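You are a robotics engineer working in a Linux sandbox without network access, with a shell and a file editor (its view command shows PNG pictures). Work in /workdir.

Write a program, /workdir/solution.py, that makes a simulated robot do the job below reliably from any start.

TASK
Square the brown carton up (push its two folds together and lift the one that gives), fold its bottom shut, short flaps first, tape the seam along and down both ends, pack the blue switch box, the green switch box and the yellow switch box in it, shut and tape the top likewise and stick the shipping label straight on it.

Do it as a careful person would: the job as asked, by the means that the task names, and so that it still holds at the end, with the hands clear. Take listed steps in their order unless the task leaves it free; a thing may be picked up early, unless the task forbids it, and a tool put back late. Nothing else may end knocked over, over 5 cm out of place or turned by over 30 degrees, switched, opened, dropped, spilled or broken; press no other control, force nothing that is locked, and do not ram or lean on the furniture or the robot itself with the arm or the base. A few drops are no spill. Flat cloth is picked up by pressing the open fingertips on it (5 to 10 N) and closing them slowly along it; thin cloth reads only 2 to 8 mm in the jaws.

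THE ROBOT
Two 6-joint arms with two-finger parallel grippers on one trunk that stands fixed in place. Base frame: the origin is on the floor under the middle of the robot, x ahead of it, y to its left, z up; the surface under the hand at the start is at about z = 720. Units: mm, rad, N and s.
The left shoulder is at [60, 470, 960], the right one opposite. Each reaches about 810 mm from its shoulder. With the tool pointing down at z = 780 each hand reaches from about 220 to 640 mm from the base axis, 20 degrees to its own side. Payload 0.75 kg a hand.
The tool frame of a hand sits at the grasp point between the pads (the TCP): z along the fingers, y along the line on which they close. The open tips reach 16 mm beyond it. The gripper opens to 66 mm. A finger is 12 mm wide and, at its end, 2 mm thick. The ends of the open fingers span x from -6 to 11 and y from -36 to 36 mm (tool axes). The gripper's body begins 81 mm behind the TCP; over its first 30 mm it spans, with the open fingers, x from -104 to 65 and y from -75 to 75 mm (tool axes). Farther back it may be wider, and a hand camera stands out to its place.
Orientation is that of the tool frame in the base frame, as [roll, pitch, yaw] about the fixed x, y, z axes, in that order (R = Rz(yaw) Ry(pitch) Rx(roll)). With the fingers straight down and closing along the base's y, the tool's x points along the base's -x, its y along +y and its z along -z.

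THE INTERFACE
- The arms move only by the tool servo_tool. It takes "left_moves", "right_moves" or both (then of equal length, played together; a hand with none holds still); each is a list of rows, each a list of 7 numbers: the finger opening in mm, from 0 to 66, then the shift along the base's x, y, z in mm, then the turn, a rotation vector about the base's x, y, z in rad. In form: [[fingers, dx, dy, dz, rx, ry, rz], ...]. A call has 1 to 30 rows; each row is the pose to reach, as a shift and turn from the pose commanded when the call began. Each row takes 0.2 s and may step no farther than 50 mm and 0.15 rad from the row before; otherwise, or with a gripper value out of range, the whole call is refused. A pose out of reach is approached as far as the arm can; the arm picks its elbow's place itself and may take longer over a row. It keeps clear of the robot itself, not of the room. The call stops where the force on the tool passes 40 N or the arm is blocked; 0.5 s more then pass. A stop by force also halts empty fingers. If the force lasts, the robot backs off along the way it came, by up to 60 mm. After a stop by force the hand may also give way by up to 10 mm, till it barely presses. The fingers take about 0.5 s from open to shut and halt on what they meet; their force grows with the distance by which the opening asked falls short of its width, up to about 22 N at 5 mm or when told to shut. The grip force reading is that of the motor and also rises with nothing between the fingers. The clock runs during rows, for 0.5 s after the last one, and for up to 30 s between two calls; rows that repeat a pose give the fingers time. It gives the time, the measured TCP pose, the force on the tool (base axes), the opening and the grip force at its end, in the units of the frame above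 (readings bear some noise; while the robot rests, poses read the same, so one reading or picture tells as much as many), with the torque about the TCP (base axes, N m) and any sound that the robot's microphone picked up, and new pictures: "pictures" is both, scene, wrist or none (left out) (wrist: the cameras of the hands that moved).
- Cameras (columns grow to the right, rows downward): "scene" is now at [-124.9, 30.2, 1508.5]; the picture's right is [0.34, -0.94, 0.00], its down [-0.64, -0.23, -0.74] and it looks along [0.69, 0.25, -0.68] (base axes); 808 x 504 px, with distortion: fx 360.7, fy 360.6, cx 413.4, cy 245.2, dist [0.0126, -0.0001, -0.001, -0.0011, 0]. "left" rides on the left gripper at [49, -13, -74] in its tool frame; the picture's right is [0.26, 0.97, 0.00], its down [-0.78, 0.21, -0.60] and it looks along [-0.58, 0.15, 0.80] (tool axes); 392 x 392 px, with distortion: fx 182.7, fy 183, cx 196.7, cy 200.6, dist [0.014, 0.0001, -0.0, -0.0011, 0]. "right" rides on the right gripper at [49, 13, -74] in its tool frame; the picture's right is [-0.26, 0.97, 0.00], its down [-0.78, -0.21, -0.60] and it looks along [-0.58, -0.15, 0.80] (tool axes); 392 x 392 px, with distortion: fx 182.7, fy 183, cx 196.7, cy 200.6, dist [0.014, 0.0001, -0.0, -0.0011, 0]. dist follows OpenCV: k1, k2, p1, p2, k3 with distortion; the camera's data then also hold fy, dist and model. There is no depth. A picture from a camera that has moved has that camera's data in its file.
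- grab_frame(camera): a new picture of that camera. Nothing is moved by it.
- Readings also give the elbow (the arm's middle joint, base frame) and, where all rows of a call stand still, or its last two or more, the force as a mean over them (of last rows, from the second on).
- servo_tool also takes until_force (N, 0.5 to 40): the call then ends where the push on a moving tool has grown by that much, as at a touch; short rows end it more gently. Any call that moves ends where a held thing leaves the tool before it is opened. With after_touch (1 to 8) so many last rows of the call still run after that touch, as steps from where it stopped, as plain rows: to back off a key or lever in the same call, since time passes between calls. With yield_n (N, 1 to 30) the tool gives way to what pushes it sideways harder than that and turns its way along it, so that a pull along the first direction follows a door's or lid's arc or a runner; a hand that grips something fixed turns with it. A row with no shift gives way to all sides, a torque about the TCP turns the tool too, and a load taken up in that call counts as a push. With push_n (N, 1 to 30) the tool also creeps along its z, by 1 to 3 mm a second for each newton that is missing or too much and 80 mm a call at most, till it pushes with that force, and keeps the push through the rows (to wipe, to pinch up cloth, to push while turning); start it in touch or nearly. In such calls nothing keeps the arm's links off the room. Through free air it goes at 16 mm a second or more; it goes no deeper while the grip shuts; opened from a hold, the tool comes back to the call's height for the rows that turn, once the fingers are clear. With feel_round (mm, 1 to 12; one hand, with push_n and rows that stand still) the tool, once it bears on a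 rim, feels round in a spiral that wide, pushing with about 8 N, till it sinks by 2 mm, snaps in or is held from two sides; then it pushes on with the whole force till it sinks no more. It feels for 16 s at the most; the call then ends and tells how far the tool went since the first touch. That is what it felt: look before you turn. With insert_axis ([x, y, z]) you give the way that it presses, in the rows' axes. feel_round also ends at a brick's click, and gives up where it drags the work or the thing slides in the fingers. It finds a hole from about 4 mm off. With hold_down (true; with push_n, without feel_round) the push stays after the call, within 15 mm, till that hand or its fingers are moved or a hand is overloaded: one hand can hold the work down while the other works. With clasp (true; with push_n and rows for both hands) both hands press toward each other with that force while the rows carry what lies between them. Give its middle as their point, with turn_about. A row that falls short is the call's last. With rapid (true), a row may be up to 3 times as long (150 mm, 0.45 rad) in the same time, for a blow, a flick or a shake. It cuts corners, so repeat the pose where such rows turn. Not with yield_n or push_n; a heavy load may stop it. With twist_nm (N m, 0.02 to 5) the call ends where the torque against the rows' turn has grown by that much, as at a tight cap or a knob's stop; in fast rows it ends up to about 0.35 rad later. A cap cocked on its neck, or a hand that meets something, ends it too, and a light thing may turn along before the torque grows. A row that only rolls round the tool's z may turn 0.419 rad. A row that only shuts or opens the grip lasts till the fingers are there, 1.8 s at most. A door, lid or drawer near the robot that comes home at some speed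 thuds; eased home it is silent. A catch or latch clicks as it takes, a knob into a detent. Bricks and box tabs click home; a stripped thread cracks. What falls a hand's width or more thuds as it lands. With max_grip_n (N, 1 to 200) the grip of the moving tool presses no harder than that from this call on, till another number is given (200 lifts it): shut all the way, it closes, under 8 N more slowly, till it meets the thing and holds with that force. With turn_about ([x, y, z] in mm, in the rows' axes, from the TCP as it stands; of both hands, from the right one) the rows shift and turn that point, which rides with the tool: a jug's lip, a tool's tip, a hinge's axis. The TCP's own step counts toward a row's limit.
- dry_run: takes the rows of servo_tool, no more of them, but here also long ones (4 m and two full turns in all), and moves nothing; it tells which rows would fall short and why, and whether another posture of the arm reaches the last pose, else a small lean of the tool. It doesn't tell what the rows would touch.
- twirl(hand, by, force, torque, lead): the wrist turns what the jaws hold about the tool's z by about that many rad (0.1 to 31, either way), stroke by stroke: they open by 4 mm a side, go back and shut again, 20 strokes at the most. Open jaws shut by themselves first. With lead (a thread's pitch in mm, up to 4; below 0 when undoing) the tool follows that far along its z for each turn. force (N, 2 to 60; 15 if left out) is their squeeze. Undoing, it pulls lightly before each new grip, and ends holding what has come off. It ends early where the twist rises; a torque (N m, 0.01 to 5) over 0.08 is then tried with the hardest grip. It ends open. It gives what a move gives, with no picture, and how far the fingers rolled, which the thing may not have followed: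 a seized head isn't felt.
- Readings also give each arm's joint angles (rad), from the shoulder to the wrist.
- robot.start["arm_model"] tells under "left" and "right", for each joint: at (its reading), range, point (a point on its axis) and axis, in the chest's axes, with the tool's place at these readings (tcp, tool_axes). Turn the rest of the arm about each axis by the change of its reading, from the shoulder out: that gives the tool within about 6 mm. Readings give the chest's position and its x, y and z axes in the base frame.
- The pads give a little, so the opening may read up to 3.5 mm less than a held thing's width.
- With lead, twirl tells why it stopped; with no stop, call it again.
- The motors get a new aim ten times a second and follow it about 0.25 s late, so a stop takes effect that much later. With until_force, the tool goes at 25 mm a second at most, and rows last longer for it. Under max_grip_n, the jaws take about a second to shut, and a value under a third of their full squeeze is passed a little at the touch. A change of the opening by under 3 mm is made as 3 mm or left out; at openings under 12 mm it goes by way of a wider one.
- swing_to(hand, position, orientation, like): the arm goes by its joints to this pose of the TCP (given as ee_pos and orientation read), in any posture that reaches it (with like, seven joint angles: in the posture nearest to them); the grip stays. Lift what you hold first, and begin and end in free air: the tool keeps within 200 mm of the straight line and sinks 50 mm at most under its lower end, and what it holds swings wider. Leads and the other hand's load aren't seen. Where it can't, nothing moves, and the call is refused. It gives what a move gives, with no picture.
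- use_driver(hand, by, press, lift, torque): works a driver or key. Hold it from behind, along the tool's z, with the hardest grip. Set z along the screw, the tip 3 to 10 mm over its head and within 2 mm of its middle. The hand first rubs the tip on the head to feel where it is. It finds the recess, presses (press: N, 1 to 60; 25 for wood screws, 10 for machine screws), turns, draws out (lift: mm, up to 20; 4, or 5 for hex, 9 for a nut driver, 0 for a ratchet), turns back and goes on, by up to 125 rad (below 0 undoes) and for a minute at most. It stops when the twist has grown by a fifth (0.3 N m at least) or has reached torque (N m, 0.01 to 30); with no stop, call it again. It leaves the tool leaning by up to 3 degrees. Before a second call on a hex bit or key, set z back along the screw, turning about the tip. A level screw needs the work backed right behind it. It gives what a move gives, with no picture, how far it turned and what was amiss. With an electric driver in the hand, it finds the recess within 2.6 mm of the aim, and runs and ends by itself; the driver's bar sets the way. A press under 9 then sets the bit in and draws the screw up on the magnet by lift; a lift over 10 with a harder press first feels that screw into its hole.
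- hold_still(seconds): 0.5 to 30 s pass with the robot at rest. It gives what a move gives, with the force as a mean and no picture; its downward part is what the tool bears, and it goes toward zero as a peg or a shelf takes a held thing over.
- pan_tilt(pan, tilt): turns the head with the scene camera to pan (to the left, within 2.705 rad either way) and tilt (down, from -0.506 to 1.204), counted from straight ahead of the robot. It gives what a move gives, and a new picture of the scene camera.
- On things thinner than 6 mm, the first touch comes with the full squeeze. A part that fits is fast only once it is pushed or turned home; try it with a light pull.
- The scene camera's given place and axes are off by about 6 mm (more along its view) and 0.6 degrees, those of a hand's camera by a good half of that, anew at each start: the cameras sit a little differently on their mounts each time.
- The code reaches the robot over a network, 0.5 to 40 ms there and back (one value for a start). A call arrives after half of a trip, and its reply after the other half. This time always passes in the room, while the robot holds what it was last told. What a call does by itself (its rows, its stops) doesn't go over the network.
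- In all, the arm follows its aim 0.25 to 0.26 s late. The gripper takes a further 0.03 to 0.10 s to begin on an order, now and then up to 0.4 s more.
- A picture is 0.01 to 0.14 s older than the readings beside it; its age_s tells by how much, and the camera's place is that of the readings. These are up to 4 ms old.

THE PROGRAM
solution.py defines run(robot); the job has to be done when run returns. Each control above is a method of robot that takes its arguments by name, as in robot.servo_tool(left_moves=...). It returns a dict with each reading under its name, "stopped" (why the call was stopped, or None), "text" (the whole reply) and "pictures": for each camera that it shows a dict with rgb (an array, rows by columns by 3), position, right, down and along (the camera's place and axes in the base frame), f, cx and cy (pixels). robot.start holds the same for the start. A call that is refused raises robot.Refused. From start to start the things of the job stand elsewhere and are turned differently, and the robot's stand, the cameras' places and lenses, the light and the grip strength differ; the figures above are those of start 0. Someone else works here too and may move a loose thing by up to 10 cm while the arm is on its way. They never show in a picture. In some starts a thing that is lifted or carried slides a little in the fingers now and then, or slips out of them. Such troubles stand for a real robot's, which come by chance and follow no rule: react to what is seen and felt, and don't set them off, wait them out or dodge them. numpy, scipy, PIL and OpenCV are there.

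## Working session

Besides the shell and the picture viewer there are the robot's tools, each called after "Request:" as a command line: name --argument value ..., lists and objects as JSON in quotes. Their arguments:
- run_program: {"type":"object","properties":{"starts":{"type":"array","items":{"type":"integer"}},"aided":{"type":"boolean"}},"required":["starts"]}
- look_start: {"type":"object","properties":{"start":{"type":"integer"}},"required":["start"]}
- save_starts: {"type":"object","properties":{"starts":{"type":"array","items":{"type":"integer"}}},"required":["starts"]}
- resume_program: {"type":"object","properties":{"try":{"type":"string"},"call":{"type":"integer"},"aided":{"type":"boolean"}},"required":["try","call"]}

Start 0 reads:
time_s: 0.0
left_ee_pos: [348.3, 229.6, 1001.1]
left_orientation: [3.133, -0.012, 3.14]
left_ft_force: [-0.3, 0.6, -0.4]
left_ft_torque: [-0.01, 0.05, -0.02]
left_grip_width: 66.0
left_gripper_force: 0.0
left_joint angles: [0.695, 0.08, 0.0, 1.67, 0.002, 1.407, 0.691]
left_elbow: [124.0, 417.0, 1254.0]
right_ee_pos: [327.7, -131.3, 1057.9]
right_orientation: [-3.13, -0.009, -3.138]
right_ft_force: [0.2, -0.7, 0.1]
right_ft_torque: [0.02, 0.01, -0.01]
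right_grip_width: 66.0
right_gripper_force: 0.1
right_joint angles: [0.902, 0.264, 0.0, 1.229, -0.002, 1.665, 0.899]
right_elbow: [144.0, -363.9, 1233.8]
chest position: [0.0, 0.1, 960.0]
chest axes: [[1.0, 0.0, 0.0], [0.0, 1.0, 0.0], [0.0, 0.0, 1.0]]
head pan, tilt: [0.353, 0.744]
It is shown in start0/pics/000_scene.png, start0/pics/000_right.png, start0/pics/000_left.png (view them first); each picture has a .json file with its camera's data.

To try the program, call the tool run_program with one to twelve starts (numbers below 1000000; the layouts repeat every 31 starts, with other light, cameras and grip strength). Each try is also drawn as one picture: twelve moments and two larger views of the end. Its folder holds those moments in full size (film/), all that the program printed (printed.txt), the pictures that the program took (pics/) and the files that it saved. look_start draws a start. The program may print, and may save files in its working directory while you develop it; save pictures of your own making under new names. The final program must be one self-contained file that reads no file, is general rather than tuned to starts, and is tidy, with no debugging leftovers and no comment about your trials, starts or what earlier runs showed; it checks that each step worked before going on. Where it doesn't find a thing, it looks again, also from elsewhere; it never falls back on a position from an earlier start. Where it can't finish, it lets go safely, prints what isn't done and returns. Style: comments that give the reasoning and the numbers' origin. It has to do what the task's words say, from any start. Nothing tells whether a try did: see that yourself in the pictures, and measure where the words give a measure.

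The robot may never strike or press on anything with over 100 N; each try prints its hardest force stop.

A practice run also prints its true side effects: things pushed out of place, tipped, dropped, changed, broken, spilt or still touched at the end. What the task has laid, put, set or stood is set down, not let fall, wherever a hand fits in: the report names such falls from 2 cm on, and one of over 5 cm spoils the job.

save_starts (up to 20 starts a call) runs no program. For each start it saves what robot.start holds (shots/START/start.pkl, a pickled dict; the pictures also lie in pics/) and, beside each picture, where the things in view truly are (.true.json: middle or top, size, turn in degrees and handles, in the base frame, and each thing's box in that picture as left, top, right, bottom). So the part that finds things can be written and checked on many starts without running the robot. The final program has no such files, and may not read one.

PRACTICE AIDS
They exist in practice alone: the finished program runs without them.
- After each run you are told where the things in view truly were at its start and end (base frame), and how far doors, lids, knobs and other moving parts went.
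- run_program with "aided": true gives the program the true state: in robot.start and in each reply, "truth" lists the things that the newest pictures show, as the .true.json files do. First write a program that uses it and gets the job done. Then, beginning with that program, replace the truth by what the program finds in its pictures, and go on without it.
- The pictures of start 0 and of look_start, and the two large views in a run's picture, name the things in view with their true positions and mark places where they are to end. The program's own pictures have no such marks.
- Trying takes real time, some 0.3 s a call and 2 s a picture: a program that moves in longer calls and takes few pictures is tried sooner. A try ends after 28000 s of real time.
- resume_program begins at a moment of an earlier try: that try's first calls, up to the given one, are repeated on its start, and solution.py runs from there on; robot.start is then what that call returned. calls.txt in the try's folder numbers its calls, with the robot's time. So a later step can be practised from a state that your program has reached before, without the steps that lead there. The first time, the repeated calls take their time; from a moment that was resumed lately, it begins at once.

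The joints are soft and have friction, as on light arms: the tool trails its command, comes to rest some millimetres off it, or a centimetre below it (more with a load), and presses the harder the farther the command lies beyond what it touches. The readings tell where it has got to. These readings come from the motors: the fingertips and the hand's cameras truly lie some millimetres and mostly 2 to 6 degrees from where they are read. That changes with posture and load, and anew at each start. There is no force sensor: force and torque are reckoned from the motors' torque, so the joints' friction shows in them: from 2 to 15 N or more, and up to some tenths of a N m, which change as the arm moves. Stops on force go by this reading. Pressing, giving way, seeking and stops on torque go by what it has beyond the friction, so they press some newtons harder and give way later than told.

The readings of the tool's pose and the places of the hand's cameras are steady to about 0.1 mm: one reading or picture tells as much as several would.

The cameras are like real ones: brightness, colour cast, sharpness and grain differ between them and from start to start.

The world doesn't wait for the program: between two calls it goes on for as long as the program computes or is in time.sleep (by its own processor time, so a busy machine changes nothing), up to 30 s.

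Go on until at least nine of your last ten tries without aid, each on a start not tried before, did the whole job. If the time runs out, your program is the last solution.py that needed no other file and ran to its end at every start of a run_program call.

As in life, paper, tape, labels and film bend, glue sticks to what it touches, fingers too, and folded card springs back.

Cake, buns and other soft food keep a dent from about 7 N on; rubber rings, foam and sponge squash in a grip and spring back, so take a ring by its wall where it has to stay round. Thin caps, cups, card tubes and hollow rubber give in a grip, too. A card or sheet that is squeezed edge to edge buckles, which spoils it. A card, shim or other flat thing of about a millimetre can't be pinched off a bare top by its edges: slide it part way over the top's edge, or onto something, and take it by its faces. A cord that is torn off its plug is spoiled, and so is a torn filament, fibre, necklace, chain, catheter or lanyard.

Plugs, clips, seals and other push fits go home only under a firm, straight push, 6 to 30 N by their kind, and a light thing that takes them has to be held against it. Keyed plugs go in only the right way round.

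```bash
cd /workdir; ls -laR . | head -50; cat start0/pics/*.json; nproc; free -g; python3 -V
```

```text
.:
total 16
drwxr-xr-x  4 agent agent 4096 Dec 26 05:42 .
drwxr-xr-x 22 root  root  4096 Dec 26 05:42 ..
drwxr-xr-x  2 agent agent 4096 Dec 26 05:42 pics
drwxr-xr-x  3 agent agent 4096 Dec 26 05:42 start0

./pics:
total 8
drwxr-xr-x 2 agent agent 4096 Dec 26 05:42 .
drwxr-xr-x 4 agent agent 4096 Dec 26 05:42 ..

./start0:
total 12
drwxr-xr-x 3 agent agent 4096 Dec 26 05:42 .
drwxr-xr-x 4 agent agent 4096 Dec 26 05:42 ..
drwxr-xr-x 2 agent agent 4096 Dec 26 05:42 pics

./start0/pics:
total 952
drwxr-xr-x 2 agent agent   4096 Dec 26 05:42 .
drwxr-xr-x 3 agent agent   4096 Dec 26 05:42 ..
-rw-r--r-- 1 agent agent    270 Jan  1  1970 000_left.json
-rw-r--r-- 1 agent agent 201722 Jan  1  1970 000_left.png
-rw-r--r-- 1 agent agent    274 Jan  1  1970 000_right.json
-rw-r--r-- 1 agent agent 239705 Jan  1  1970 000_right.png
-rw-r--r-- 1 agent agent    275 Jan  1  1970 000_scene.json
-rw-r--r-- 1 agent agent 504909 Jan  1  1970 000_scene.png
{"position": [299.8, 215.8, 1074.8], "right": [-0.255, 0.9668, 0.0118], "down": [0.7829, 0.1993, 0.5894], "along": [0.5675, 0.1595, -0.8078], "f": 182.7, "cx": 196.7, "cy": 200.6, "fy": 183.0, "dist": [0.014, 0.0001, -0.0, -0.0011, 0], "model": "radial", "age_s": 0.047}{"position": [279.1, -117.6, 1132.1], "right": [0.2525, 0.9674, -0.0135], "down": [0.7812, -0.1957, 0.5927], "along": [0.5708, -0.1602, -0.8053], "f": 182.7, "cx": 196.7, "cy": 200.6, "fy": 183.0, "dist": [0.014, 0.0001, -0.0, -0.0011, 0], "model": "radial", "age_s": 0.049}{"position": [-124.9, 30.2, 1508.5], "right": [0.3448, -0.9387, 0.0], "down": [-0.6351, -0.2333, -0.7363], "along": [0.6911, 0.2539, -0.6767], "f": 360.7, "cx": 413.4, "cy": 245.2, "fy": 360.6, "dist":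 [0.0126, -0.0001, -0.001, -0.0011, 0], "model": "radial", "age_s": 0.043}2
               total        used        free      shared  buff/cache   available
Mem:               3           0           3           0           0           3
Swap:              0           0           0
Python 3.13.15
```

View /workdir/start0/pics/000_scene.png

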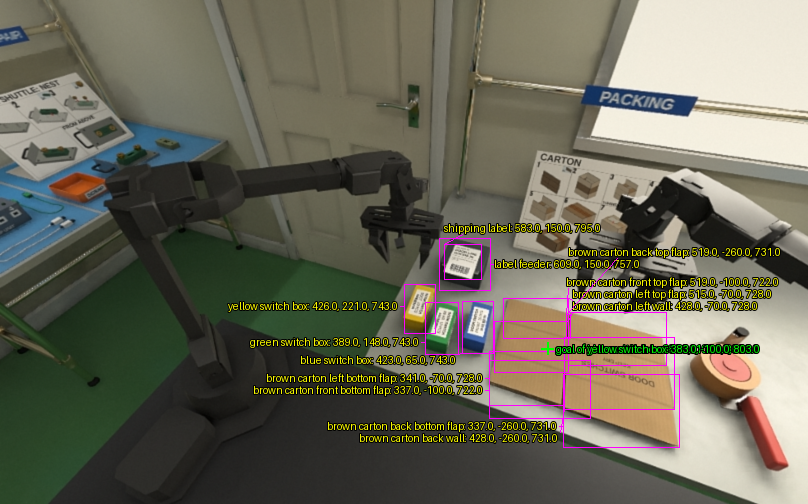

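View /workdir/start0/pics/000_left.png

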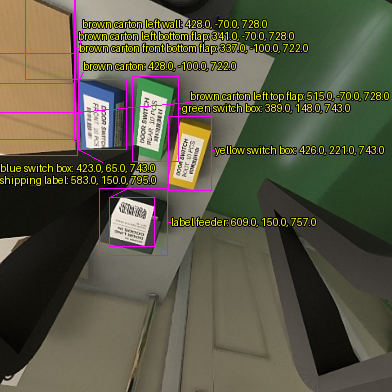

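View /workdir/start0/pics/000_right.png

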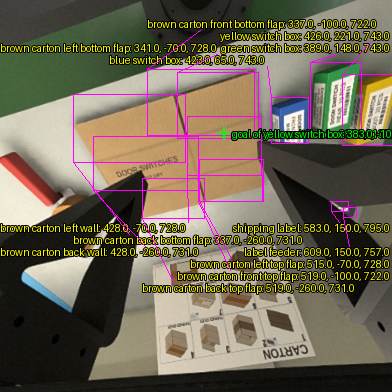

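Request:
save_starts --starts '[0,1,2,3,4,5,6,7,8,9,10,11,12,13,14,15,16,17,18,19]'

```text
shots/0: start.pkl, pics/000_scene.true.json, pics/000_right.true.json, pics/000_left.true.json
shots/1: start.pkl, pics/000_scene.true.json, pics/000_right.true.json, pics/000_left.true.json
shots/2: start.pkl, pics/000_scene.true.json, pics/000_right.true.json, pics/000_left.true.json
shots/3: start.pkl, pics/000_scene.true.json, pics/000_right.true.json, pics/000_left.true.json
shots/4: start.pkl, pics/000_scene.true.json, pics/000_right.true.json, pics/000_left.true.json
shots/5: start.pkl, pics/000_scene.true.json, pics/000_right.true.json, pics/000_left.true.json
shots/6: start.pkl, pics/000_scene.true.json, pics/000_right.true.json, pics/000_left.true.json
shots/7: start.pkl, pics/000_scene.true.json, pics/000_right.true.json, pics/000_left.true.json
shots/8: start.pkl, pics/000_scene.true.json, pics/000_right.true.json, pics/000_left.true.json
shots/9: start.pkl, pics/000_scene.true.json, pics/000_right.true.json, pics/000_left.true.json
shots/10: start.pkl, pics/000_scene.true.json, pics/000_right.true.json, pics/000_left.true.json
shots/11: start.pkl, pics/000_scene.true.json, pics/000_right.true.json, pics/000_left.true.json
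shots/12: start.pkl, pics/000_scene.true.json, pics/000_right.true.json, pics/000_left.true.json
shots/13: start.pkl, pics/000_scene.true.json, pics/000_right.true.json, pics/000_left.true.json
shots/14: start.pkl, pics/000_scene.true.json, pics/000_right.true.json, pics/000_left.true.json
shots/15: start.pkl, pics/000_scene.true.json, pics/000_right.true.json, pics/000_left.true.json
shots/16: start.pkl, pics/000_scene.true.json, pics/000_right.true.json, pics/000_left.true.json
shots/17: start.pkl, pics/000_scene.true.json, pics/000_right.true.json, pics/000_left.true.json
shots/18: start.pkl, pics/000_scene.true.json, pics/000_right.true.json, pics/000_left.true.json
shots/19: start.pkl, pics/000_scene.true.json, pics/000_right.true.json, pics/000_left.true.json
```

Request:
look_start --start 1

```text
time_s: 0.0
left_ee_pos: [448.6, 371.9, 1031.4]
left_orientation: [3.136, -0.014, 3.14]
left_ft_force: [-0.2, 0.6, 0.0]
left_ft_torque: [0.02, -0.02, -0.01]
left_grip_width: 66.0
left_gripper_force: 0.1
left_joint angles: [0.248, 0.152, 0.0, 1.473, -0.002, 1.532, 0.244]
left_elbow: [161.1, 444.0, 1247.0]
right_ee_pos: [345.0, -70.8, 986.3]
right_orientation: [-3.128, -0.009, -3.138]
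right_ft_force: [-0.2, 0.7, 0.0]
right_ft_torque: [-0.03, 0.02, -0.02]
right_grip_width: 66.0
right_gripper_force: 0.1
right_joint angles: [0.951, 0.49, 0.0, 1.115, 0.0, 1.552, 0.948]
right_elbow: [173.0, -312.1, 1196.0]
chest position: [0.1, -0.0, 960.1]
chest axes: [[1.0, 0.0, 0.0], [0.0, 1.0, 0.0], [0.0, 0.0, 1.0]]
head pan, tilt: [-0.161, 1.087]
pictures: runs/002_start1/pics/000_scene.png, runs/002_start1/pics/000_right.png, runs/002_start1/pics/000_left.png
```

```bash
cd /workdir; cat shots/0/pics/000_scene.true.json; echo; python3 -c "
import pickle
d=pickle.load(open('shots/0/start.pkl','rb'))
for k,v in d.items():
    if k!='pictures': print(k,':',v)
for k,v in d['pictures'].items(): print(k,{a:b for a,b in v.items() if a!='rgb'})
"; pip list 2>/dev/null
```

```text
{"time_s": 0.0, "things": [{"name": "brown carton", "centre": [428.0, -100.0, 722.0], "size": [220.0, 101.0, 4.0], "yaw": -90.0, "tilt": 0, "foot_top_z": [720.0, 723.0]}, {"name": "blue switch box", "centre": [423.0, 65.0, 743.0], "size": [115.0, 52.0, 46.0], "yaw": 2.0, "tilt": 0, "foot_top_z": [720.0, 766.0], "box": [462, 301, 493, 353]}, {"name": "brown carton inside", "top": [383.0, -100.0, 803.0], "size": [208.0, 148.0], "yaw": -90.0}, {"name": "green switch box", "centre": [389.0, 148.0, 743.0], "size": [115.0, 52.0, 46.0], "yaw": -177.0, "tilt": 0, "foot_top_z": [720.0, 766.0], "box": [425, 302, 458, 354]}, {"name": "yellow switch box", "centre": [426.0, 221.0, 743.0], "size": [115.0, 52.0, 46.0], "yaw": -176.0, "tilt": 0, "foot_top_z": [720.0, 766.0], "box": [404, 284, 435, 333]}, {"name": "shipping label", "centre": [583.0, 150.0, 795.0], "size": [76.0, 114.0, 0.0], "yaw": -90.0, "tilt": 0, "foot_top_z": [794.0, 796.0], "box": [444, 244, 481, 279]}, {"name": "brown carton left bottom flap",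 "centre": [341.0, -70.0, 728.0], "handles": [[308.0, -96.0, 729.0]], "moves": "turns", "axis": [0.0, -1.0, 0.03], "pivot": [381.0, -70.0, 728.0], "now": 0.0, "shut_open": [90.0, 0.0], "box": [489, 351, 564, 405]}, {"name": "brown carton front bottom flap", "centre": [337.0, -100.0, 722.0], "handles": [[304.0, -64.0, 722.0]], "moves": "turns", "axis": [0.0, 1.0, 0.0], "pivot": [377.0, -100.0, 722.0], "now": 0.0, "shut_open": [90.0, 0.0], "box": [489, 360, 590, 418]}, {"name": "brown carton left wall", "centre": [428.0, -70.0, 728.0], "moves": "turns", "axis": [-1.0, 0.0, 0.0], "pivot": [428.0, -150.0, 729.0], "now": 2.0, "shut_open": [90.0, 0.0], "box": [494, 321, 568, 372]}, {"name": "brown carton back bottom flap", "centre": [337.0, -260.0, 731.0], "handles": [[304.0, -296.0, 731.0]], "moves": "turns", "axis": [0.0, -1.0, 0.0], "pivot": [377.0, -260.0, 731.0], "now": 0.0, "shut_open": [90.0, 0.0], "box": [563, 374, 679, 447]}, {"name": "label feeder", "centre": [609.0, 150.0, 757.0], "size": [120.0, 118.0, 75.0], "yaw": -90.0, "tilt": 0, "foot_top_z": [720.0, 795.0], "box": [439, 238, 490, 290]}, {"name": "brown carton back wall", "centre": [428.0, -260.0, 731.0], "moves": "turns", "axis": [-1.0, 0.0, 0.0], "pivot": [428.0, -370.0, 729.0], "now": 178.0, "shut_open": [90.0, 0.0], "box": [564, 337, 674, 409]}, {"name": "brown carton left top flap", "centre": [515.0, -70.0, 728.0], "handles": [[548.0, -70.0, 728.0]], "moves": "turns", "axis": [0.0, 1.0, -0.03], "pivot": [475.0, -70.0, 728.0], "now": 0.0, "shut_open": [90.0, 0.0], "box": [503, 298, 568, 338]}, {"name": "brown carton front top flap", "centre": [519.0, -100.0, 722.0], "handles": [[552.0, -100.0, 722.0]], "moves": "turns", "axis": [0.0, -1.0, 0.0], "pivot": [479.0, -100.0, 722.0], "now": 0.0, "shut_open": [90.0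, 0.0], "box": [566, 314, 570, 338]}, {"name": "brown carton back top flap", "centre": [519.0, -260.0, 731.0], "handles": [[552.0, -260.0, 731.0]], "moves": "turns", "axis": [0.0, 1.0, 0.0], "pivot": [479.0, -260.0, 731.0], "now": 0.0, "shut_open": [90.0, 0.0], "box": [568, 312, 666, 365]}]}
stopped : None
text : time_s: 0.0
left_ee_pos: [348.3, 229.6, 1001.1]
left_orientation: [3.133, -0.012, 3.14]
left_ft_force: [-0.3, 0.6, -0.4]
left_ft_torque: [-0.01, 0.05, -0.02]
left_grip_width: 66.0
left_gripper_force: 0.0
left_joint angles: [0.695, 0.08, 0.0, 1.67, 0.002, 1.407, 0.691]
left_elbow: [124.0, 417.0, 1254.0]
right_ee_pos: [327.7, -131.3, 1057.9]
right_orientation: [-3.13, -0.009, -3.138]
right_ft_force: [0.2, -0.7, 0.1]
right_ft_torque: [0.02, 0.01, -0.01]
right_grip_width: 66.0
right_gripper_force: 0.1
right_joint angles: [0.902, 0.264, 0.0, 1.229, -0.002, 1.665, 0.899]
right_elbow: [144.0, -363.9, 1233.8]
chest position: [0.0, 0.1, 960.0]
chest axes: [[1.0, 0.0, 0.0], [0.0, 1.0, 0.0], [0.0, 0.0, 1.0]]
head pan, tilt: [0.353, 0.744]
time_s : 0.0
left_ee_pos : [348.3, 229.6, 1001.1]
left_orientation : [3.133, -0.012, 3.14]
left_ft_force : [-0.3, 0.6, -0.4]
left_ft_torque : [-0.01, 0.05, -0.02]
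left_grip_width : 66.0
left_gripper_force : 0.0
left_joint angles : [0.695, 0.08, 0.0, 1.67, 0.002, 1.407, 0.691]
left_elbow : [124.0, 417.0, 1254.0]
right_ee_pos : [327.7, -131.3, 1057.9]
right_orientation : [-3.13, -0.009, -3.138]
right_ft_force : [0.2, -0.7, 0.1]
right_ft_torque : [0.02, 0.01, -0.01]
right_grip_width : 66.0
right_gripper_force : 0.1
right_joint angles : [0.902, 0.264, 0.0, 1.229, -0.002, 1.665, 0.899]
right_elbow : [144.0, -363.9, 1233.8]
chest position : [0.0, 0.1, 960.0]
chest axes : [[1.0, 0.0, 0.0], [0.0, 1.0, 0.0], [0.0, 0.0, 1.0]]
head pan, tilt : [0.353, 0.744]
arm_model : {'left': {'at': [0.69377, 0.08011, 0.0, 1.66976, 0.00122, 1.40674, 0.69167], 'range': [[-3.05433, 3.05433], [-1.81514, 1.22173], [0.0, 0.0], [0.03491, 3.10669], [-3.05433, 3.05433], [-1.8326, 2.19911], [-3.05433, 3.05433]], 'point': [[60.0, 470.0, -48.0], [60.0, 470.0, 0.0], [60.0, 470.0, 0.0], [124.1, 416.7, 294.3], [275.4, 290.8, 258.6], [351.0, 227.9, 240.8], [349.7, 228.8, 136.1]], 'axis': [[0.0, 0.0, -1.0], [0.6395, 0.7688, 0.0], [0.0, 0.0, 0.0], [0.6395, 0.7688, 0.0], [-0.7565, 0.6292, 0.1782], [0.6393, 0.769, -0.0013], [0.0124, -0.0087, 0.9999]], 'slides': [False, False, False, False, False, False, False], 'tcp': [348.6, 229.6, 41.1], 'tool_axes': [[-0.9999, 0.0011, 0.0116], [0.0012, 1.0, 0.0086], [-0.0116, 0.0087, -0.9999]]}, 'right': {'at': [0.90268, 0.26302, 0.0, 1.22941, -0.00105, 1.66435, 0.89815], 'range': [[-3.05433, 3.05433], [-1.81514, 1.22173], [0.0, 0.0], [0.03491, 3.10669], [-3.05433, 3.05433], [-1.8326, 2.19911], [-3.05433, 3.05433]], 'point': [[60.0, -470.0, -48.1], [60.0, -470.0, 0.0], [60.0, -470.0, 0.0], [143.9, -363.6, 274.2], [267.5, -207.1, 289.9], [329.2, -128.9, 297.7], [328.3, -130.2, 193.0]], 'axis': [[0.0, 0.0, 1.0], [-0.785, 0.6195, 0.0], [0.0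, 0.0, 0.0], [-0.785, 0.6195, 0.0], [0.6176, 0.7826, 0.0783], [-0.7849, 0.6196, -0.001], [-0.0086, -0.0124, -0.9999]], 'slides': [False, False, False, False, False, False, False], 'tcp': [327.6, -131.4, 98.0], 'tool_axes': [[-1.0, -0.0037, 0.0079], [-0.0038, 0.9999, -0.0124], [-0.0078, -0.0124, -0.9999]]}}
scene {'position': array([-124.9,   30.2, 1508.5]), 'right': array([ 0.3448, -0.9387,  0.    ]), 'down': array([-0.6351, -0.2333, -0.7363]), 'along': array([ 0.6911,  0.2539, -0.6767]), 'f': 360.7, 'cx': 413.4, 'cy': 245.2, 'fy': 360.6, 'dist': array([ 0.0126, -0.0001, -0.001 , -0.0011,  0.    ]), 'model': 'radial', 'age_s': 0.043}
right {'position': array([ 279.1, -117.6, 1132.1]), 'right': array([ 0.2525,  0.9674, -0.0135]), 'down': array([ 0.7812, -0.1957,  0.5927]), 'along': array([ 0.5708, -0.1602, -0.8053]), 'f': 182.7, 'cx': 196.7, 'cy': 200.6, 'fy': 183.0, 'dist': array([ 0.014 ,  0.0001, -0.    , -0.0011,  0.    ]), 'model': 'radial', 'age_s': 0.049}
left {'position': array([ 299.8,  215.8, 1074.8]), 'right': array([-0.255 ,  0.9668,  0.0118]), 'down': array([0.7829, 0.1993, 0.5894]), 'along': array([ 0.5675,  0.1595, -0.8078]), 'f': 182.7, 'cx': 196.7, 'cy': 200.6, 'fy': 183.0, 'dist': array([ 0.014 ,  0.0001, -0.    , -0.0011,  0.    ]), 'model': 'radial', 'age_s': 0.047}
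```

View /workdir/runs/002_start1/pics/000_scene.png

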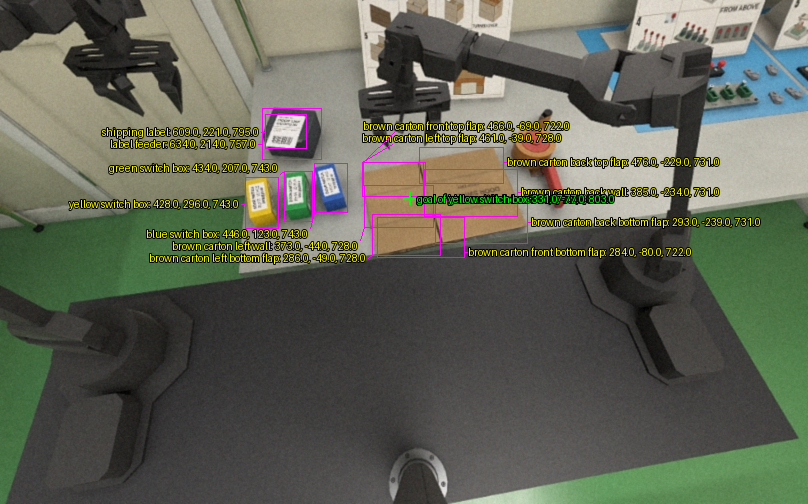

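Request:
save_starts --starts '[20,21,22,23,24,25,26,27,28,29,30]'

```text
shots/20: start.pkl, pics/000_scene.true.json, pics/000_right.true.json, pics/000_left.true.json
shots/21: start.pkl, pics/000_scene.true.json, pics/000_right.true.json, pics/000_left.true.json
shots/22: start.pkl, pics/000_scene.true.json, pics/000_right.true.json, pics/000_left.true.json
shots/23: start.pkl, pics/000_scene.true.json, pics/000_right.true.json, pics/000_left.true.json
shots/24: start.pkl, pics/000_scene.true.json, pics/000_right.true.json, pics/000_left.true.json
shots/25: start.pkl, pics/000_scene.true.json, pics/000_right.true.json, pics/000_left.true.json
shots/26: start.pkl, pics/000_scene.true.json, pics/000_right.true.json, pics/000_left.true.json
shots/27: start.pkl, pics/000_scene.true.json, pics/000_right.true.json, pics/000_left.true.json
shots/28: start.pkl, pics/000_scene.true.json, pics/000_right.true.json, pics/000_left.true.json
shots/29: start.pkl, pics/000_scene.true.json, pics/000_right.true.json, pics/000_left.true.json
shots/30: start.pkl, pics/000_scene.true.json, pics/000_right.true.json, pics/000_left.true.json
```

```bash
cd /workdir; cat > summ.py <<'E'
import json,pickle,glob,sys
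for s in range(31):
    T={}
    try:
        for c in ('scene','left','right'):
            for t in json.load(open(f'shots/{s}/pics/000_{c}.true.json'))['things']: T[t['name']]=t
    except: continue
    d=pickle.load(open(f'shots/{s}/start.pkl','rb'))
    print(s, d['head pan, tilt'], d['left_ee_pos'], d['right_ee_pos'], d['pictures']['scene']['position'])
    for n,t in T.items():
        if 'size' in t: print('    ',n,t.get('centre',t.get('top')),t['size'],t['yaw'],t.get('foot_top_z'))
E
python3 summ.py | head -150
```

```text
0 [0.353, 0.744] [348.3, 229.6, 1001.1] [327.7, -131.3, 1057.9] [-124.9   30.2 1508.5]
     brown carton [428.0, -100.0, 722.0] [220.0, 101.0, 4.0] -90.0 [720.0, 723.0]
     blue switch box [423.0, 65.0, 743.0] [115.0, 52.0, 46.0] 2.0 [720.0, 766.0]
     brown carton inside [383.0, -100.0, 803.0] [208.0, 148.0] -90.0 None
     green switch box [389.0, 148.0, 743.0] [115.0, 52.0, 46.0] -177.0 [720.0, 766.0]
     yellow switch box [426.0, 221.0, 743.0] [115.0, 52.0, 46.0] -176.0 [720.0, 766.0]
     shipping label [583.0, 150.0, 795.0] [76.0, 114.0, 0.0] -90.0 [794.0, 796.0]
     label feeder [609.0, 150.0, 757.0] [120.0, 118.0, 75.0] -90.0 [720.0, 795.0]
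1 [-0.161, 1.087] [448.6, 371.9, 1031.4] [345.0, -70.8, 986.3] [-141.2  -10.6 1481.8]
     blue switch box [446.0, 123.0, 743.0] [115.0, 52.0, 46.0] 10.0 [720.0, 766.0]
     brown carton inside [331.0, -77.0, 803.0] [208.0, 148.0] -87.0 None
     green switch box [434.0, 207.0, 743.0] [115.0, 52.0, 46.0] 2.0 [720.0, 766.0]
     yellow switch box [428.0, 296.0, 743.0] [115.0, 52.0, 46.0] 9.0 [720.0, 766.0]
     shipping label [609.0, 221.0, 795.0] [76.0, 114.0, 0.0] -105.0 [794.0, 796.0]
     label feeder [634.0, 214.0, 757.0] [120.0, 118.0, 75.0] -105.0 [720.0, 795.0]
2 [0.216, 0.829] [377.9, 177.0, 980.1] [379.4, -171.8, 994.3] [-125.8   17.9 1501.3]
     brown carton [380.0, -178.0, 722.0] [220.0, 101.0, 4.0] -97.0 [720.0, 723.0]
     blue switch box [403.0, 21.0, 743.0] [115.0, 52.0, 46.0] 11.0 [720.0, 766.0]
     brown carton inside [336.0, -172.0, 803.0] [208.0, 148.0] -97.0 None
     green switch box [429.0, 101.0, 743.0] [115.0, 52.0, 46.0] -1.0 [720.0, 766.0]
     yellow switch box [419.0, 177.0, 743.0] [115.0, 52.0, 46.0] 177.0 [720.0, 766.0]
     shipping label [581.0, 94.0, 795.0] [76.0, 114.0, 0.0] -121.0 [794.0, 796.0]
     label feeder [603.0, 81.0, 757.0] [120.0, 118.0, 75.0] -121.0 [720.0, 795.0]
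3 [-0.244, 0.826] [280.5, 64.8, 1046.3] [347.1, -232.2, 1053.6] [-126.1  -20.1 1501.5]
     brown carton [378.0, -200.0, 722.0] [220.0, 101.0, 4.0] -90.0 [720.0, 723.0]
     blue switch box [373.0, -35.0, 743.0] [115.0, 52.0, 46.0] 2.0 [720.0, 766.0]
     brown carton inside [333.0, -200.0, 803.0] [208.0, 148.0] -90.0 None
     green switch box [379.0, 51.0, 743.0] [115.0, 52.0, 46.0] -1.0 [720.0, 766.0]
     yellow switch box [345.0, 143.0, 743.0] [115.0, 52.0, 46.0] 27.0 [720.0, 766.0]
     shipping label [533.0, 50.0, 795.0] [76.0, 114.0, 0.0] -90.0 [794.0, 796.0]
     label feeder [559.0, 50.0, 757.0] [120.0, 118.0, 75.0] -90.0 [720.0, 795.0]
4 [-0.061, 0.838] [399.0, 226.5, 1028.0] [393.9, -135.6, 976.1] [-124.5   -5.1 1500.4]
     brown carton [450.0, -116.0, 722.0] [220.0, 101.0, 4.0] -71.0 [720.0, 723.0]
     blue switch box [444.0, 58.0, 743.0] [115.0, 52.0, 46.0] 1.0 [720.0, 766.0]
     brown carton inside [408.0, -131.0, 803.0] [208.0, 148.0] -71.0 None
     green switch box [434.0, 129.0, 743.0] [115.0, 52.0, 46.0] -2.0 [720.0, 766.0]
     yellow switch box [482.0, 228.0, 743.0] [115.0, 52.0, 46.0] 32.0 [720.0, 766.0]
     shipping label [626.0, 158.0, 795.0] [76.0, 114.0, 0.0] -69.0 [794.0, 796.0]
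     label feeder [650.0, 167.0, 757.0] [120.0, 118.0, 75.0] -69.0 [720.0, 795.0]
     red tape gun [510.0, -472.0, 749.0] [307.0, 125.0, 58.0] -9.0 [720.0, 778.0]
5 [-0.295, 1.075] [400.7, 111.7, 956.4] [355.1, -219.0, 1021.0] [-142.2  -19.7 1482.6]
     brown carton [304.0, -233.0, 722.0] [220.0, 101.0, 4.0] -70.0 [720.0, 724.0]
     blue switch box [323.0, -37.0, 743.0] [115.0, 52.0, 46.0] -6.0 [720.0, 766.0]
     brown carton inside [262.0, -249.0, 804.0] [208.0, 148.0] -70.0 None
     green switch box [352.0, 58.0, 743.0] [115.0, 52.0, 46.0] -9.0 [720.0, 766.0]
     yellow switch box [353.0, 150.0, 743.0] [115.0, 52.0, 46.0] -1.0 [720.0, 766.0]
     shipping label [502.0, 14.0, 795.0] [76.0, 114.0, 0.0] -119.0 [794.0, 796.0]
     label feeder [525.0, 2.0, 757.0] [120.0, 118.0, 75.0] -119.0 [720.0, 795.0]
     red tape gun [476.0, -518.0, 749.0] [307.0, 125.0, 58.0] 13.0 [720.0, 778.0]
6 [-0.272, 0.99] [338.7, 99.5, 1045.6] [359.8, -211.2, 999.6] [-136.2  -19.8 1488.6]
     brown carton [335.0, -232.0, 722.0] [220.0, 101.0, 4.0] -74.0 [720.0, 723.0]
     blue switch box [402.0, -39.0, 743.0] [115.0, 52.0, 46.0] 19.0 [720.0, 766.0]
     brown carton inside [292.0, -244.0, 803.0] [208.0, 148.0] -74.0 None
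     green switch box [370.0, 60.0, 743.0] [115.0, 52.0, 46.0] -14.0 [720.0, 766.0]
     yellow switch box [413.0, 147.0, 743.0] [115.0, 52.0, 46.0] 6.0 [720.0, 766.0]
     shipping label [549.0, 69.0, 795.0] [76.0, 114.0, 0.0] -74.0 [794.0, 796.0]
     label feeder [574.0, 76.0, 757.0] [120.0, 118.0, 75.0] -74.0 [720.0, 795.0]
7 [-0.014, 0.895] [336.2, 106.4, 989.2] [371.5, -238.3, 957.6] [-1.2760e+02 -1.0000e+00  1.4957e+03]
     brown carton [463.0, -222.0, 722.0] [220.0, 101.0, 4.0] -108.0 [720.0, 723.0]
     blue switch box [406.0, -22.0, 743.0] [115.0, 52.0, 46.0] -1.0 [720.0, 766.0]
     brown carton inside [420.0, -208.0, 803.0] [208.0, 148.0] -108.0 None
     green switch box [320.0, 59.0, 743.0] [115.0, 52.0, 46.0] -10.0 [720.0, 766.0]
     yellow switch box [376.0, 149.0, 743.0] [115.0, 52.0, 46.0] -6.0 [720.0, 766.0]
     shipping label [563.0, 16.0, 795.0] [76.0, 114.0, 0.0] -78.0 [794.0, 796.0]
     label feeder [589.0, 21.0, 757.0] [120.0, 118.0, 75.0] -78.0 [720.0, 795.0]
     red tape gun [536.0, -582.0, 749.0] [307.0, 125.0, 58.0] -5.0 [720.0, 778.0]
8 [0.29, 1.052] [411.1, 202.0, 954.7] [387.0, -152.1, 970.0] [-140.6   19.7 1484.1]
     blue switch box [373.0, 15.0, 743.0] [115.0, 52.0, 46.0] 2.0 [720.0, 766.0]
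     brown carton inside [333.0, -150.0, 803.0] [208.0, 148.0] -90.0 None
     green switch box [379.0, 101.0, 743.0] [115.0, 52.0, 46.0] -1.0 [720.0, 766.0]
     yellow switch box [380.0, 194.0, 743.0] [115.0, 52.0, 46.0] -8.0 [720.0, 766.0]
     shipping label [533.0, 100.0, 795.0] [76.0, 114.0, 0.0] -90.0 [794.0, 796.0]
     label feeder [559.0, 100.0, 757.0] [120.0, 118.0, 75.0] -90.0 [720.0, 795.0]
     red tape gun [412.0, -538.0, 749.0] [307.0, 125.0, 58.0] 6.0 [720.0, 778.0]
9 [0.115, 0.942] [329.7, 125.1, 1032.3] [435.1, -237.8, 980.6] [-131.     8.8 1492.1]
     brown carton [378.0, -150.0, 722.0] [220.0, 101.0, 4.0] -90.0 [720.0, 723.0]
     blue switch box [373.0, 15.0, 743.0] [115.0, 52.0, 46.0] 2.0 [720.0, 766.0]
     brown carton inside [333.0, -150.0, 803.0] [208.0, 148.0] -90.0 None
     green switch box [379.0, 101.0, 743.0] [115.0, 52.0, 46.0] -1.0 [720.0, 766.0]
     yellow switch box [373.0, 187.0, 743.0] [115.0, 52.0, 46.0] 1.0 [720.0, 766.0]
     shipping label [533.0, 100.0, 795.0] [76.0, 114.0, 0.0] -90.0 [794.0, 796.0]
     label feeder [559.0, 100.0, 757.0] [120.0, 118.0, 75.0] -90.0 [720.0, 795.0]
     red tape gun [412.0, -538.0, 749.0] [307.0, 125.0, 58.0] 6.0 [720.0, 778.0]
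10 [0.117, 0.843] [383.5, 163.2, 966.0] [389.2, -146.9, 970.3] [-125.1    9.6 1500.1]
     brown carton [466.0, -136.0, 722.0] [220.0, 101.0, 4.0] -93.0 [720.0, 723.0]
     blue switch box [438.0, 64.0, 743.0] [115.0, 52.0, 46.0] -3.0 [720.0, 766.0]
     brown carton inside [422.0, -133.0, 803.0] [208.0, 148.0] -93.0 None
     green switch box [454.0, 155.0, 743.0] [115.0, 52.0, 46.0] -8.0 [720.0, 766.0]
     yellow switch box [438.0, 232.0, 743.0] [115.0, 52.0, 46.0] -1.0 [720.0, 766.0]
     shipping label [610.0, 188.0, 795.0] [76.0, 114.0, 0.0] -112.0 [794.0, 796.0]
     label feeder [634.0, 178.0, 757.0] [120.0, 118.0, 75.0] -112.0 [720.0, 795.0]
     red tape gun [427.0, -484.0, 749.0] [307.0, 125.0, 58.0] 8.0 [720.0, 778.0]
11 [0.237, 1.002] [329.7, 125.3, 1035.6] [322.0, -143.4, 999.7] [-136.3   17.2 1487.7]
     blue switch box [439.0, 13.0, 743.0] [115.0, 52.0, 46.0] 10.0 [720.0, 766.0]
     brown carton inside [444.0, -153.0, 803.0] [208.0, 148.0] -119.0 None
     green switch box [345.0, 145.0, 743.0] [115.0, 52.0, 46.0] -9.0 [720.0, 766.0]
     yellow switch box [458.0, 154.0, 743.0] [115.0, 52.0, 46.0] -88.0 [720.0, 766.0]
     shipping label [582.0, 130.0, 795.0] [76.0, 114.0, 0.0] -108.0 [794.0, 796.0]
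     label feeder [607.0, 122.0, 757.0] [120.0, 118.0, 75.0] -108.0 [720.0, 795.0]
12 [-0.241, 0.892] [342.0, 85.5, 1021.8] [390.1, -274.4, 1004.2] [-129.7  -19.1 1496.1]
     brown carton [409.0, -220.0, 722.0] [220.0, 101.0, 4.0] 7.0 [720.0, 723.0]
     blue switch box [366.0, -22.0, 743.0] [115.0, 52.0, 46.0] 16.0 [720.0, 766.0]
     brown carton inside [414.0, -264.0, 803.0] [208.0, 148.0] 7.0 None
     green switch box [403.0, 72.0, 743.0] [115.0, 52.0, 46.0] 4.0 [720.0, 766.0]
     yellow switch box [325.0, 186.0, 743.0] [115.0, 52.0, 46.0] -175.0 [720.0, 766.0]
     shipping label [553.0, 87.0, 795.0] [76.0, 114.0, 0.0] -88.0 [794.0, 796.0]
     red tape gun [427.0, -507.0, 749.0] [307.0, 125.0, 58.0] 0.0 [720.0, 778.0]
     label feeder [579.0, 88.0, 757.0] [120.0, 118.0, 75.0] -88.0 [720.0, 795.0]
13 [0.094, 0.965] [388.7, 149.6, 969.4] [395.2, -130.1, 950.5] [-132.2    7.1 1490.4]
     brown carton [428.0, -150.0, 722.0] [220.0, 101.0, 4.0] -90.0 [720.0, 723.0]
     blue switch box [480.0, 36.0, 743.0] [115.0, 52.0, 46.0] 113.0 [720.0, 766.0]
     brown carton inside [383.0, -150.0, 803.0] [208.0, 148.0] -90.0 None
     green switch box [356.0, 96.0, 743.0] [115.0, 52.0, 46.0] 177.0 [720.0, 766.0]
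     yellow switch box [423.0, 187.0, 743.0] [115.0, 52.0, 46.0] 1.0 [720.0, 766.0]
     shipping label [583.0, 100.0, 795.0] [76.0, 114.0, 0.0] -90.0 [794.0, 796.0]
     label feeder [609.0, 100.0, 757.0] [120.0, 118.0, 75.0] -90.0 [720.0, 795.0]
14 [-0.145, 1.016] [404.5, 250.3, 967.2] [327.6, -130.7, 983.9] [-136.   -10.3 1486.7]
     blue switch box [314.0, 74.0, 743.0] [115.0, 52.0, 46.0] -4.0 [720.0, 766.0]
     brown carton inside [304.0, -126.0, 803.0] [208.0, 148.0] -99.0 None
     green switch box [379.0, 151.0, 743.0] [115.0, 52.0, 46.0] -1.0 [720.0, 766.0]
     yellow switch box [394.0, 234.0, 743.0] [115.0, 52.0, 46.0] -165.0 [720.0, 766.0]
     shipping label [534.0, 88.0, 795.0] [76.0, 114.0, 0.0] -92.0 [794.0, 796.0]
     label feeder [560.0, 87.0, 757.0] [120.0, 118.0, 75.0] -92.0 [720.0, 795.0]
15 [0.003, 0.84] [384.0, 266.8, 997.9] [385.6, -155.4, 952.3] [-1.2440e+02  2.0000e-01  1.5004e+03]
     blue switch box [373.0, 65.0, 743.0] [115.0, 52.0, 46.0] 2.0 [720.0, 766.0]
     brown carton inside [333.0, -100.0, 803.0] [208.0, 148.0] -90.0 None
     green switch box [379.0, 151.0, 743.0] [115.0, 52.0, 46.0] -1.0 [720.0, 766.0]
     yellow switch box [373.0, 237.0, 743.0] [115.0, 52.0, 46.0] 1.0 [720.0, 766.0]
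     shipping label [533.0, 150.0, 795.0] [76.0, 114.0, 0.0] -90.0 [794.0, 796.0]
     label feeder [559.0, 150.0, 757.0] [120.0, 118.0, 75.0] -90.0 [720.0, 795.0]
     red tape gun [412.0, -488.0, 749.0] [307.0, 125.0, 58.0] 6.0 [720.0, 778.0]
     leaflet [817.0, -180.0, 853.0] [420.0, 193.0, 265.0] -90.0 [720.0, 985.0]
16 [0.26, 1.03] [341.2, 699.2, 1040.2] [367.8, -197.0, 1030.4] [-138.6   18.1 1485.8]
     blue switch box [486.0, 12.0, 743.0] [115.0, 52.0, 46.0] 1.0 [720.0, 766.0]
     brown carton inside [437.0, -196.0, 803.0] [208.0, 148.0] -79.0 None
     green switch box [350.0, 60.0, 743.0] [115.0, 52.0, 46.0] -18.0 [720.0, 766.0]
     yellow switch box [526.0, 195.0, 743.0] [115.0, 52.0, 46.0] -178.0 [720.0, 766.0]
     shipping label [622.0, 81.0, 795.0] [76.0, 114.0, 0.0] -119.0 [794.0, 796.0]
17 [-0.002, 1.087] [327.8, 130.2, 1041.4] [335.3, -107.7, 1040.9] [-1.4030e+02 -1.0000e-01  1.4818e+03]
     brown carton [378.0, -150.0, 722.0] [220.0, 101.0, 4.0] -90.0 [720.0, 723.0]
     blue switch box [373.0, 15.0, 743.0] [115.0, 52.0, 46.0] 2.0 [720.0, 766.0]
     brown carton inside [333.0, -150.0, 803.0] [208.0, 148.0] -90.0 None
     green switch box [517.0, 201.0, 743.0] [115.0, 52.0, 46.0] -1.0 [720.0, 766.0]
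     yellow switch box [350.0, 122.0, 743.0] [115.0, 52.0, 46.0] -140.0 [720.0, 766.0]
     shipping label [533.0, 100.0, 795.0] [76.0, 114.0, 0.0] -90.0 [794.0, 796.0]
     label feeder [559.0, 100.0, 757.0] [120.0, 118.0, 75.0] -90.0 [720.0, 795.0]
18 [-0.241, 0.791] [337.5, 102.8, 1025.9] [445.9, -261.4, 963.7] [-124.2  -20.4 1504.5]
     brown carton [453.0, -181.0, 722.0] [220.0, 101.0, 4.0] -79.0 [720.0, 723.0]
     blue switch box [298.0, 106.0, 743.0] [115.0, 52.0, 46.0] -93.0 [720.0, 766.0]
     brown carton inside [409.0, -189.0, 803.0] [208.0, 148.0] -79.0 None
```

```bash
cd /workdir; python3 summ.py | tail -n +148; python3 - <<'E'
import pickle,cv2,numpy as np
ims=[pickle.load(open(f'/workdir/shots/{s}/start.pkl','rb'))['pictures']['scene']['rgb'] for s in range(31)]
import os; os.makedirs('/workdir/v',exist_ok=True)
for k in range(0,31,6):
    g=ims[k:k+6]
    while len(g)<6: g.append(np.zeros_like(g[0]))
    M=np.vstack([np.hstack(g[i:i+2]) for i in (0,2,4)])
    cv2.imwrite(f'/workdir/v/m{k}.png',M[:,:,::-1])
E
```

```text
     brown carton [453.0, -181.0, 722.0] [220.0, 101.0, 4.0] -79.0 [720.0, 723.0]
     blue switch box [298.0, 106.0, 743.0] [115.0, 52.0, 46.0] -93.0 [720.0, 766.0]
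     brown carton inside [409.0, -189.0, 803.0] [208.0, 148.0] -79.0 None
     green switch box [500.0, 53.0, 743.0] [115.0, 52.0, 46.0] 150.0 [720.0, 766.0]
     yellow switch box [406.0, 181.0, 743.0] [115.0, 52.0, 46.0] 14.0 [720.0, 766.0]
     shipping label [631.0, 65.0, 795.0] [76.0, 114.0, 0.0] -78.0 [794.0, 796.0]
     red tape gun [531.0, -566.0, 749.0] [307.0, 125.0, 58.0] 33.0 [720.0, 778.0]
     label feeder [656.0, 70.0, 757.0] [120.0, 118.0, 75.0] -78.0 [720.0, 795.0]
19 [0.066, 1.063] [337.6, 101.5, 1008.2] [452.1, -353.2, 1009.3] [-138.7    4.5 1483.3]
     brown carton [418.0, -219.0, 722.0] [220.0, 101.0, 4.0] -100.0 [720.0, 723.0]
     blue switch box [342.0, -35.0, 743.0] [115.0, 52.0, 46.0] 3.0 [720.0, 766.0]
     brown carton inside [374.0, -212.0, 803.0] [208.0, 148.0] -100.0 None
     green switch box [335.0, 62.0, 743.0] [115.0, 52.0, 46.0] -1.0 [720.0, 766.0]
     yellow switch box [402.0, 139.0, 743.0] [115.0, 52.0, 46.0] 8.0 [720.0, 766.0]
     shipping label [522.0, 21.0, 795.0] [76.0, 114.0, 0.0] -92.0 [794.0, 796.0]
     label feeder [548.0, 20.0, 757.0] [120.0, 118.0, 75.0] -92.0 [720.0, 795.0]
     leaflet [772.0, -313.0, 853.0] [420.0, 193.0, 265.0] -90.0 [720.0, 985.0]
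20 [0.312, 0.85] [358.0, 215.9, 1057.5] [405.2, -93.5, 953.5] [-128.9   25.2 1499.5]
     brown carton [422.0, -75.0, 722.0] [220.0, 101.0, 4.0] -88.0 [720.0, 723.0]
     blue switch box [418.0, 128.0, 743.0] [115.0, 52.0, 46.0] 167.0 [720.0, 766.0]
     brown carton inside [377.0, -77.0, 803.0] [208.0, 148.0] -88.0 None
     green switch box [504.0, 242.0, 743.0] [115.0, 52.0, 46.0] 90.0 [720.0, 766.0]
     yellow switch box [330.0, 297.0, 743.0] [115.0, 52.0, 46.0] 4.0 [720.0, 766.0]
     shipping label [665.0, 124.0, 795.0] [76.0, 114.0, 0.0] -85.0 [794.0, 796.0]
     red tape gun [466.0, -419.0, 749.0] [307.0, 125.0, 58.0] 19.0 [720.0, 778.0]
     label feeder [691.0, 126.0, 757.0] [120.0, 118.0, 75.0] -85.0 [720.0, 795.0]
21 [0.305, 0.826] [379.0, 172.7, 962.3] [401.8, -106.1, 960.6] [-127.6   25.1 1501.5]
     brown carton [388.0, -129.0, 722.0] [220.0, 101.0, 4.0] -88.0 [720.0, 723.0]
     blue switch box [443.0, 74.0, 743.0] [115.0, 52.0, 46.0] 1.0 [720.0, 766.0]
     brown carton inside [344.0, -131.0, 803.0] [208.0, 148.0] -88.0 None
     green switch box [421.0, 199.0, 743.0] [115.0, 52.0, 46.0] 106.0 [720.0, 766.0]
     yellow switch box [329.0, 232.0, 743.0] [115.0, 52.0, 46.0] 87.0 [720.0, 766.0]
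     shipping label [582.0, 114.0, 795.0] [76.0, 114.0, 0.0] -118.0 [794.0, 796.0]
     label feeder [605.0, 101.0, 757.0] [120.0, 118.0, 75.0] -118.0 [720.0, 795.0]
     red tape gun [539.0, -451.0, 749.0] [307.0, 125.0, 58.0] 19.0 [720.0, 778.0]
22 [0.564, 0.794] [459.5, 338.7, 1009.9] [352.3, -14.2, 1000.5] [-135.1   45.4 1504.2]
     brown carton [483.0, 10.0, 722.0] [220.0, 101.0, 4.0] -99.0 [720.0, 723.0]
     blue switch box [287.0, 55.0, 743.0] [115.0, 52.0, 46.0] -92.0 [720.0, 766.0]
     brown carton inside [439.0, 17.0, 803.0] [208.0, 148.0] -99.0 None
     green switch box [397.0, 218.0, 743.0] [115.0, 52.0, 46.0] -6.0 [720.0, 766.0]
     yellow switch box [416.0, 320.0, 743.0] [115.0, 52.0, 46.0] 11.0 [720.0, 766.0]
     shipping label [562.0, 293.0, 795.0] [76.0, 114.0, 0.0] -105.0 [794.0, 796.0]
     label feeder [587.0, 287.0, 757.0] [120.0, 118.0, 75.0] -105.0 [720.0, 795.0]
23 [0.152, 0.827] [323.8, 141.8, 1033.8] [309.9, -168.9, 1048.3] [-124.7   12.5 1501.4]
     brown carton [375.0, -161.0, 722.0] [220.0, 101.0, 4.0] 0.0 [720.0, 723.0]
     blue switch box [352.0, 13.0, 743.0] [115.0, 52.0, 46.0] -3.0 [720.0, 766.0]
     brown carton inside [375.0, -206.0, 803.0] [208.0, 148.0] 0.0 None
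     green switch box [360.0, 105.0, 743.0] [115.0, 52.0, 46.0] 4.0 [720.0, 766.0]
     yellow switch box [329.0, 194.0, 743.0] [115.0, 52.0, 46.0] 9.0 [720.0, 766.0]
     shipping label [508.0, 75.0, 795.0] [76.0, 114.0, 0.0] -98.0 [794.0, 796.0]
     label feeder [534.0, 71.0, 757.0] [120.0, 118.0, 75.0] -98.0 [720.0, 795.0]
24 [-0.169, 0.993] [348.0, 54.8, 1019.8] [410.8, -230.9, 1008.3] [-134.8  -12.3 1488.3]
     brown carton [378.0, -200.0, 722.0] [220.0, 101.0, 4.0] -90.0 [720.0, 723.0]
     blue switch box [373.0, -35.0, 743.0] [115.0, 52.0, 46.0] 2.0 [720.0, 766.0]
     brown carton inside [333.0, -200.0, 803.0] [208.0, 148.0] -90.0 None
     green switch box [379.0, 51.0, 743.0] [115.0, 52.0, 46.0] -1.0 [720.0, 766.0]
     yellow switch box [340.0, 120.0, 743.0] [115.0, 52.0, 46.0] 2.0 [720.0, 766.0]
     shipping label [533.0, 50.0, 795.0] [76.0, 114.0, 0.0] -90.0 [794.0, 796.0]
     label feeder [559.0, 50.0, 757.0] [120.0, 118.0, 75.0] -90.0 [720.0, 795.0]
     red tape gun [412.0, -588.0, 749.0] [307.0, 125.0, 58.0] 6.0 [720.0, 778.0]
25 [0.293, 0.901] [381.7, 270.2, 1025.7] [281.0, -62.5, 1054.9] [-131.2   22.9 1495.4]
     brown carton [468.0, -86.0, 722.0] [220.0, 101.0, 4.0] -75.0 [720.0, 723.0]
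     blue switch box [409.0, 110.0, 743.0] [115.0, 52.0, 46.0] -174.0 [720.0, 766.0]
     brown carton inside [425.0, -97.0, 803.0] [208.0, 148.0] -75.0 None
     green switch box [377.0, 215.0, 743.0] [115.0, 52.0, 46.0] 3.0 [720.0, 766.0]
     yellow switch box [419.0, 296.0, 743.0] [115.0, 52.0, 46.0] -177.0 [720.0, 766.0]
     shipping label [654.0, 110.0, 795.0] [76.0, 114.0, 0.0] -79.0 [794.0, 796.0]
     label feeder [680.0, 115.0, 757.0] [120.0, 118.0, 75.0] -79.0 [720.0, 795.0]
26 [0.026, 0.857] [476.4, 363.0, 960.0] [280.9, -63.0, 954.2] [-125.4    2.1 1499. ]
     blue switch box [385.0, 123.0, 743.0] [115.0, 52.0, 46.0] 2.0 [720.0, 766.0]
     brown carton inside [397.0, -37.0, 803.0] [208.0, 148.0] -92.0 None
     green switch box [330.0, 205.0, 743.0] [115.0, 52.0, 46.0] 0.0 [720.0, 766.0]
     yellow switch box [469.0, 224.0, 743.0] [115.0, 52.0, 46.0] -20.0 [720.0, 766.0]
     shipping label [636.0, 151.0, 795.0] [76.0, 114.0, 0.0] -61.0 [794.0, 796.0]
     label feeder [658.0, 163.0, 757.0] [120.0, 118.0, 75.0] -61.0 [720.0, 795.0]
27 [0.056, 1.033] [328.9, 129.0, 1048.7] [327.9, -129.8, 996.6] [-136.6    3.9 1485.4]
     brown carton [434.0, -159.0, 722.0] [220.0, 101.0, 4.0] -97.0 [720.0, 723.0]
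     blue switch box [376.0, 0.0, 743.0] [115.0, 52.0, 46.0] -171.0 [720.0, 766.0]
     brown carton inside [390.0, -154.0, 803.0] [208.0, 148.0] -97.0 None
     green switch box [452.0, 116.0, 743.0] [115.0, 52.0, 46.0] 156.0 [720.0, 766.0]
     yellow switch box [315.0, 151.0, 743.0] [115.0, 52.0, 46.0] -92.0 [720.0, 766.0]
     shipping label [583.0, 50.0, 795.0] [76.0, 114.0, 0.0] -96.0 [794.0, 796.0]
     label feeder [609.0, 47.0, 757.0] [120.0, 118.0, 75.0] -96.0 [720.0, 795.0]
28 [0.101, 0.817] [329.2, 126.4, 1007.3] [319.8, -149.5, 1048.8] [-123.6    8.5 1502.3]
     brown carton [323.0, -179.0, 722.0] [220.0, 101.0, 4.0] -65.0 [720.0, 723.0]
     blue switch box [381.0, 8.0, 743.0] [115.0, 52.0, 46.0] 3.0 [720.0, 766.0]
     brown carton inside [283.0, -198.0, 803.0] [208.0, 148.0] -65.0 None
     green switch box [293.0, 126.0, 743.0] [115.0, 52.0, 46.0] 77.0 [720.0, 766.0]
     yellow switch box [433.0, 181.0, 743.0] [115.0, 52.0, 46.0] 12.0 [720.0, 766.0]
     shipping label [508.0, 45.0, 795.0] [76.0, 114.0, 0.0] -101.0 [794.0, 796.0]
     label feeder [533.0, 40.0, 757.0] [120.0, 118.0, 75.0] -101.0 [720.0, 795.0]
29 [-0.152, 0.979] [378.5, 175.2, 998.6] [368.8, -195.0, 1017.2] [-133.7  -11.2 1489.3]
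     blue switch box [383.0, 28.0, 743.0] [115.0, 52.0, 46.0] -2.0 [720.0, 766.0]
     brown carton inside [334.0, -202.0, 803.0] [208.0, 148.0] -1.0 None
     green switch box [392.0, 104.0, 743.0] [115.0, 52.0, 46.0] 0.0 [720.0, 766.0]
     yellow switch box [375.0, 195.0, 743.0] [115.0, 52.0, 46.0] 1.0 [720.0, 766.0]
     shipping label [562.0, 115.0, 795.0] [76.0, 114.0, 0.0] -118.0 [794.0, 796.0]
     label feeder [585.0, 103.0, 757.0] [120.0, 118.0, 75.0] -118.0 [720.0, 795.0]
30 [-0.112, 0.798] [366.8, 198.8, 959.6] [285.6, -39.3, 1056.3] [-122.7   -9.4 1503.8]
     brown carton [404.0, -63.0, 722.0] [220.0, 101.0, 4.0] -112.0 [720.0, 723.0]
     blue switch box [381.0, 121.0, 743.0] [115.0, 52.0, 46.0] -1.0 [720.0, 766.0]
     brown carton inside [362.0, -47.0, 803.0] [208.0, 148.0] -112.0 None
     green switch box [350.0, 199.0, 743.0] [115.0, 52.0, 46.0] 179.0 [720.0, 766.0]
     yellow switch box [372.0, 292.0, 743.0] [115.0, 52.0, 46.0] 9.0 [720.0, 766.0]
     shipping label [604.0, 99.0, 795.0] [76.0, 114.0, 0.0] -77.0 [794.0, 796.0]
     label feeder [629.0, 105.0, 757.0] [120.0, 118.0, 75.0] -77.0 [720.0, 795.0]
```

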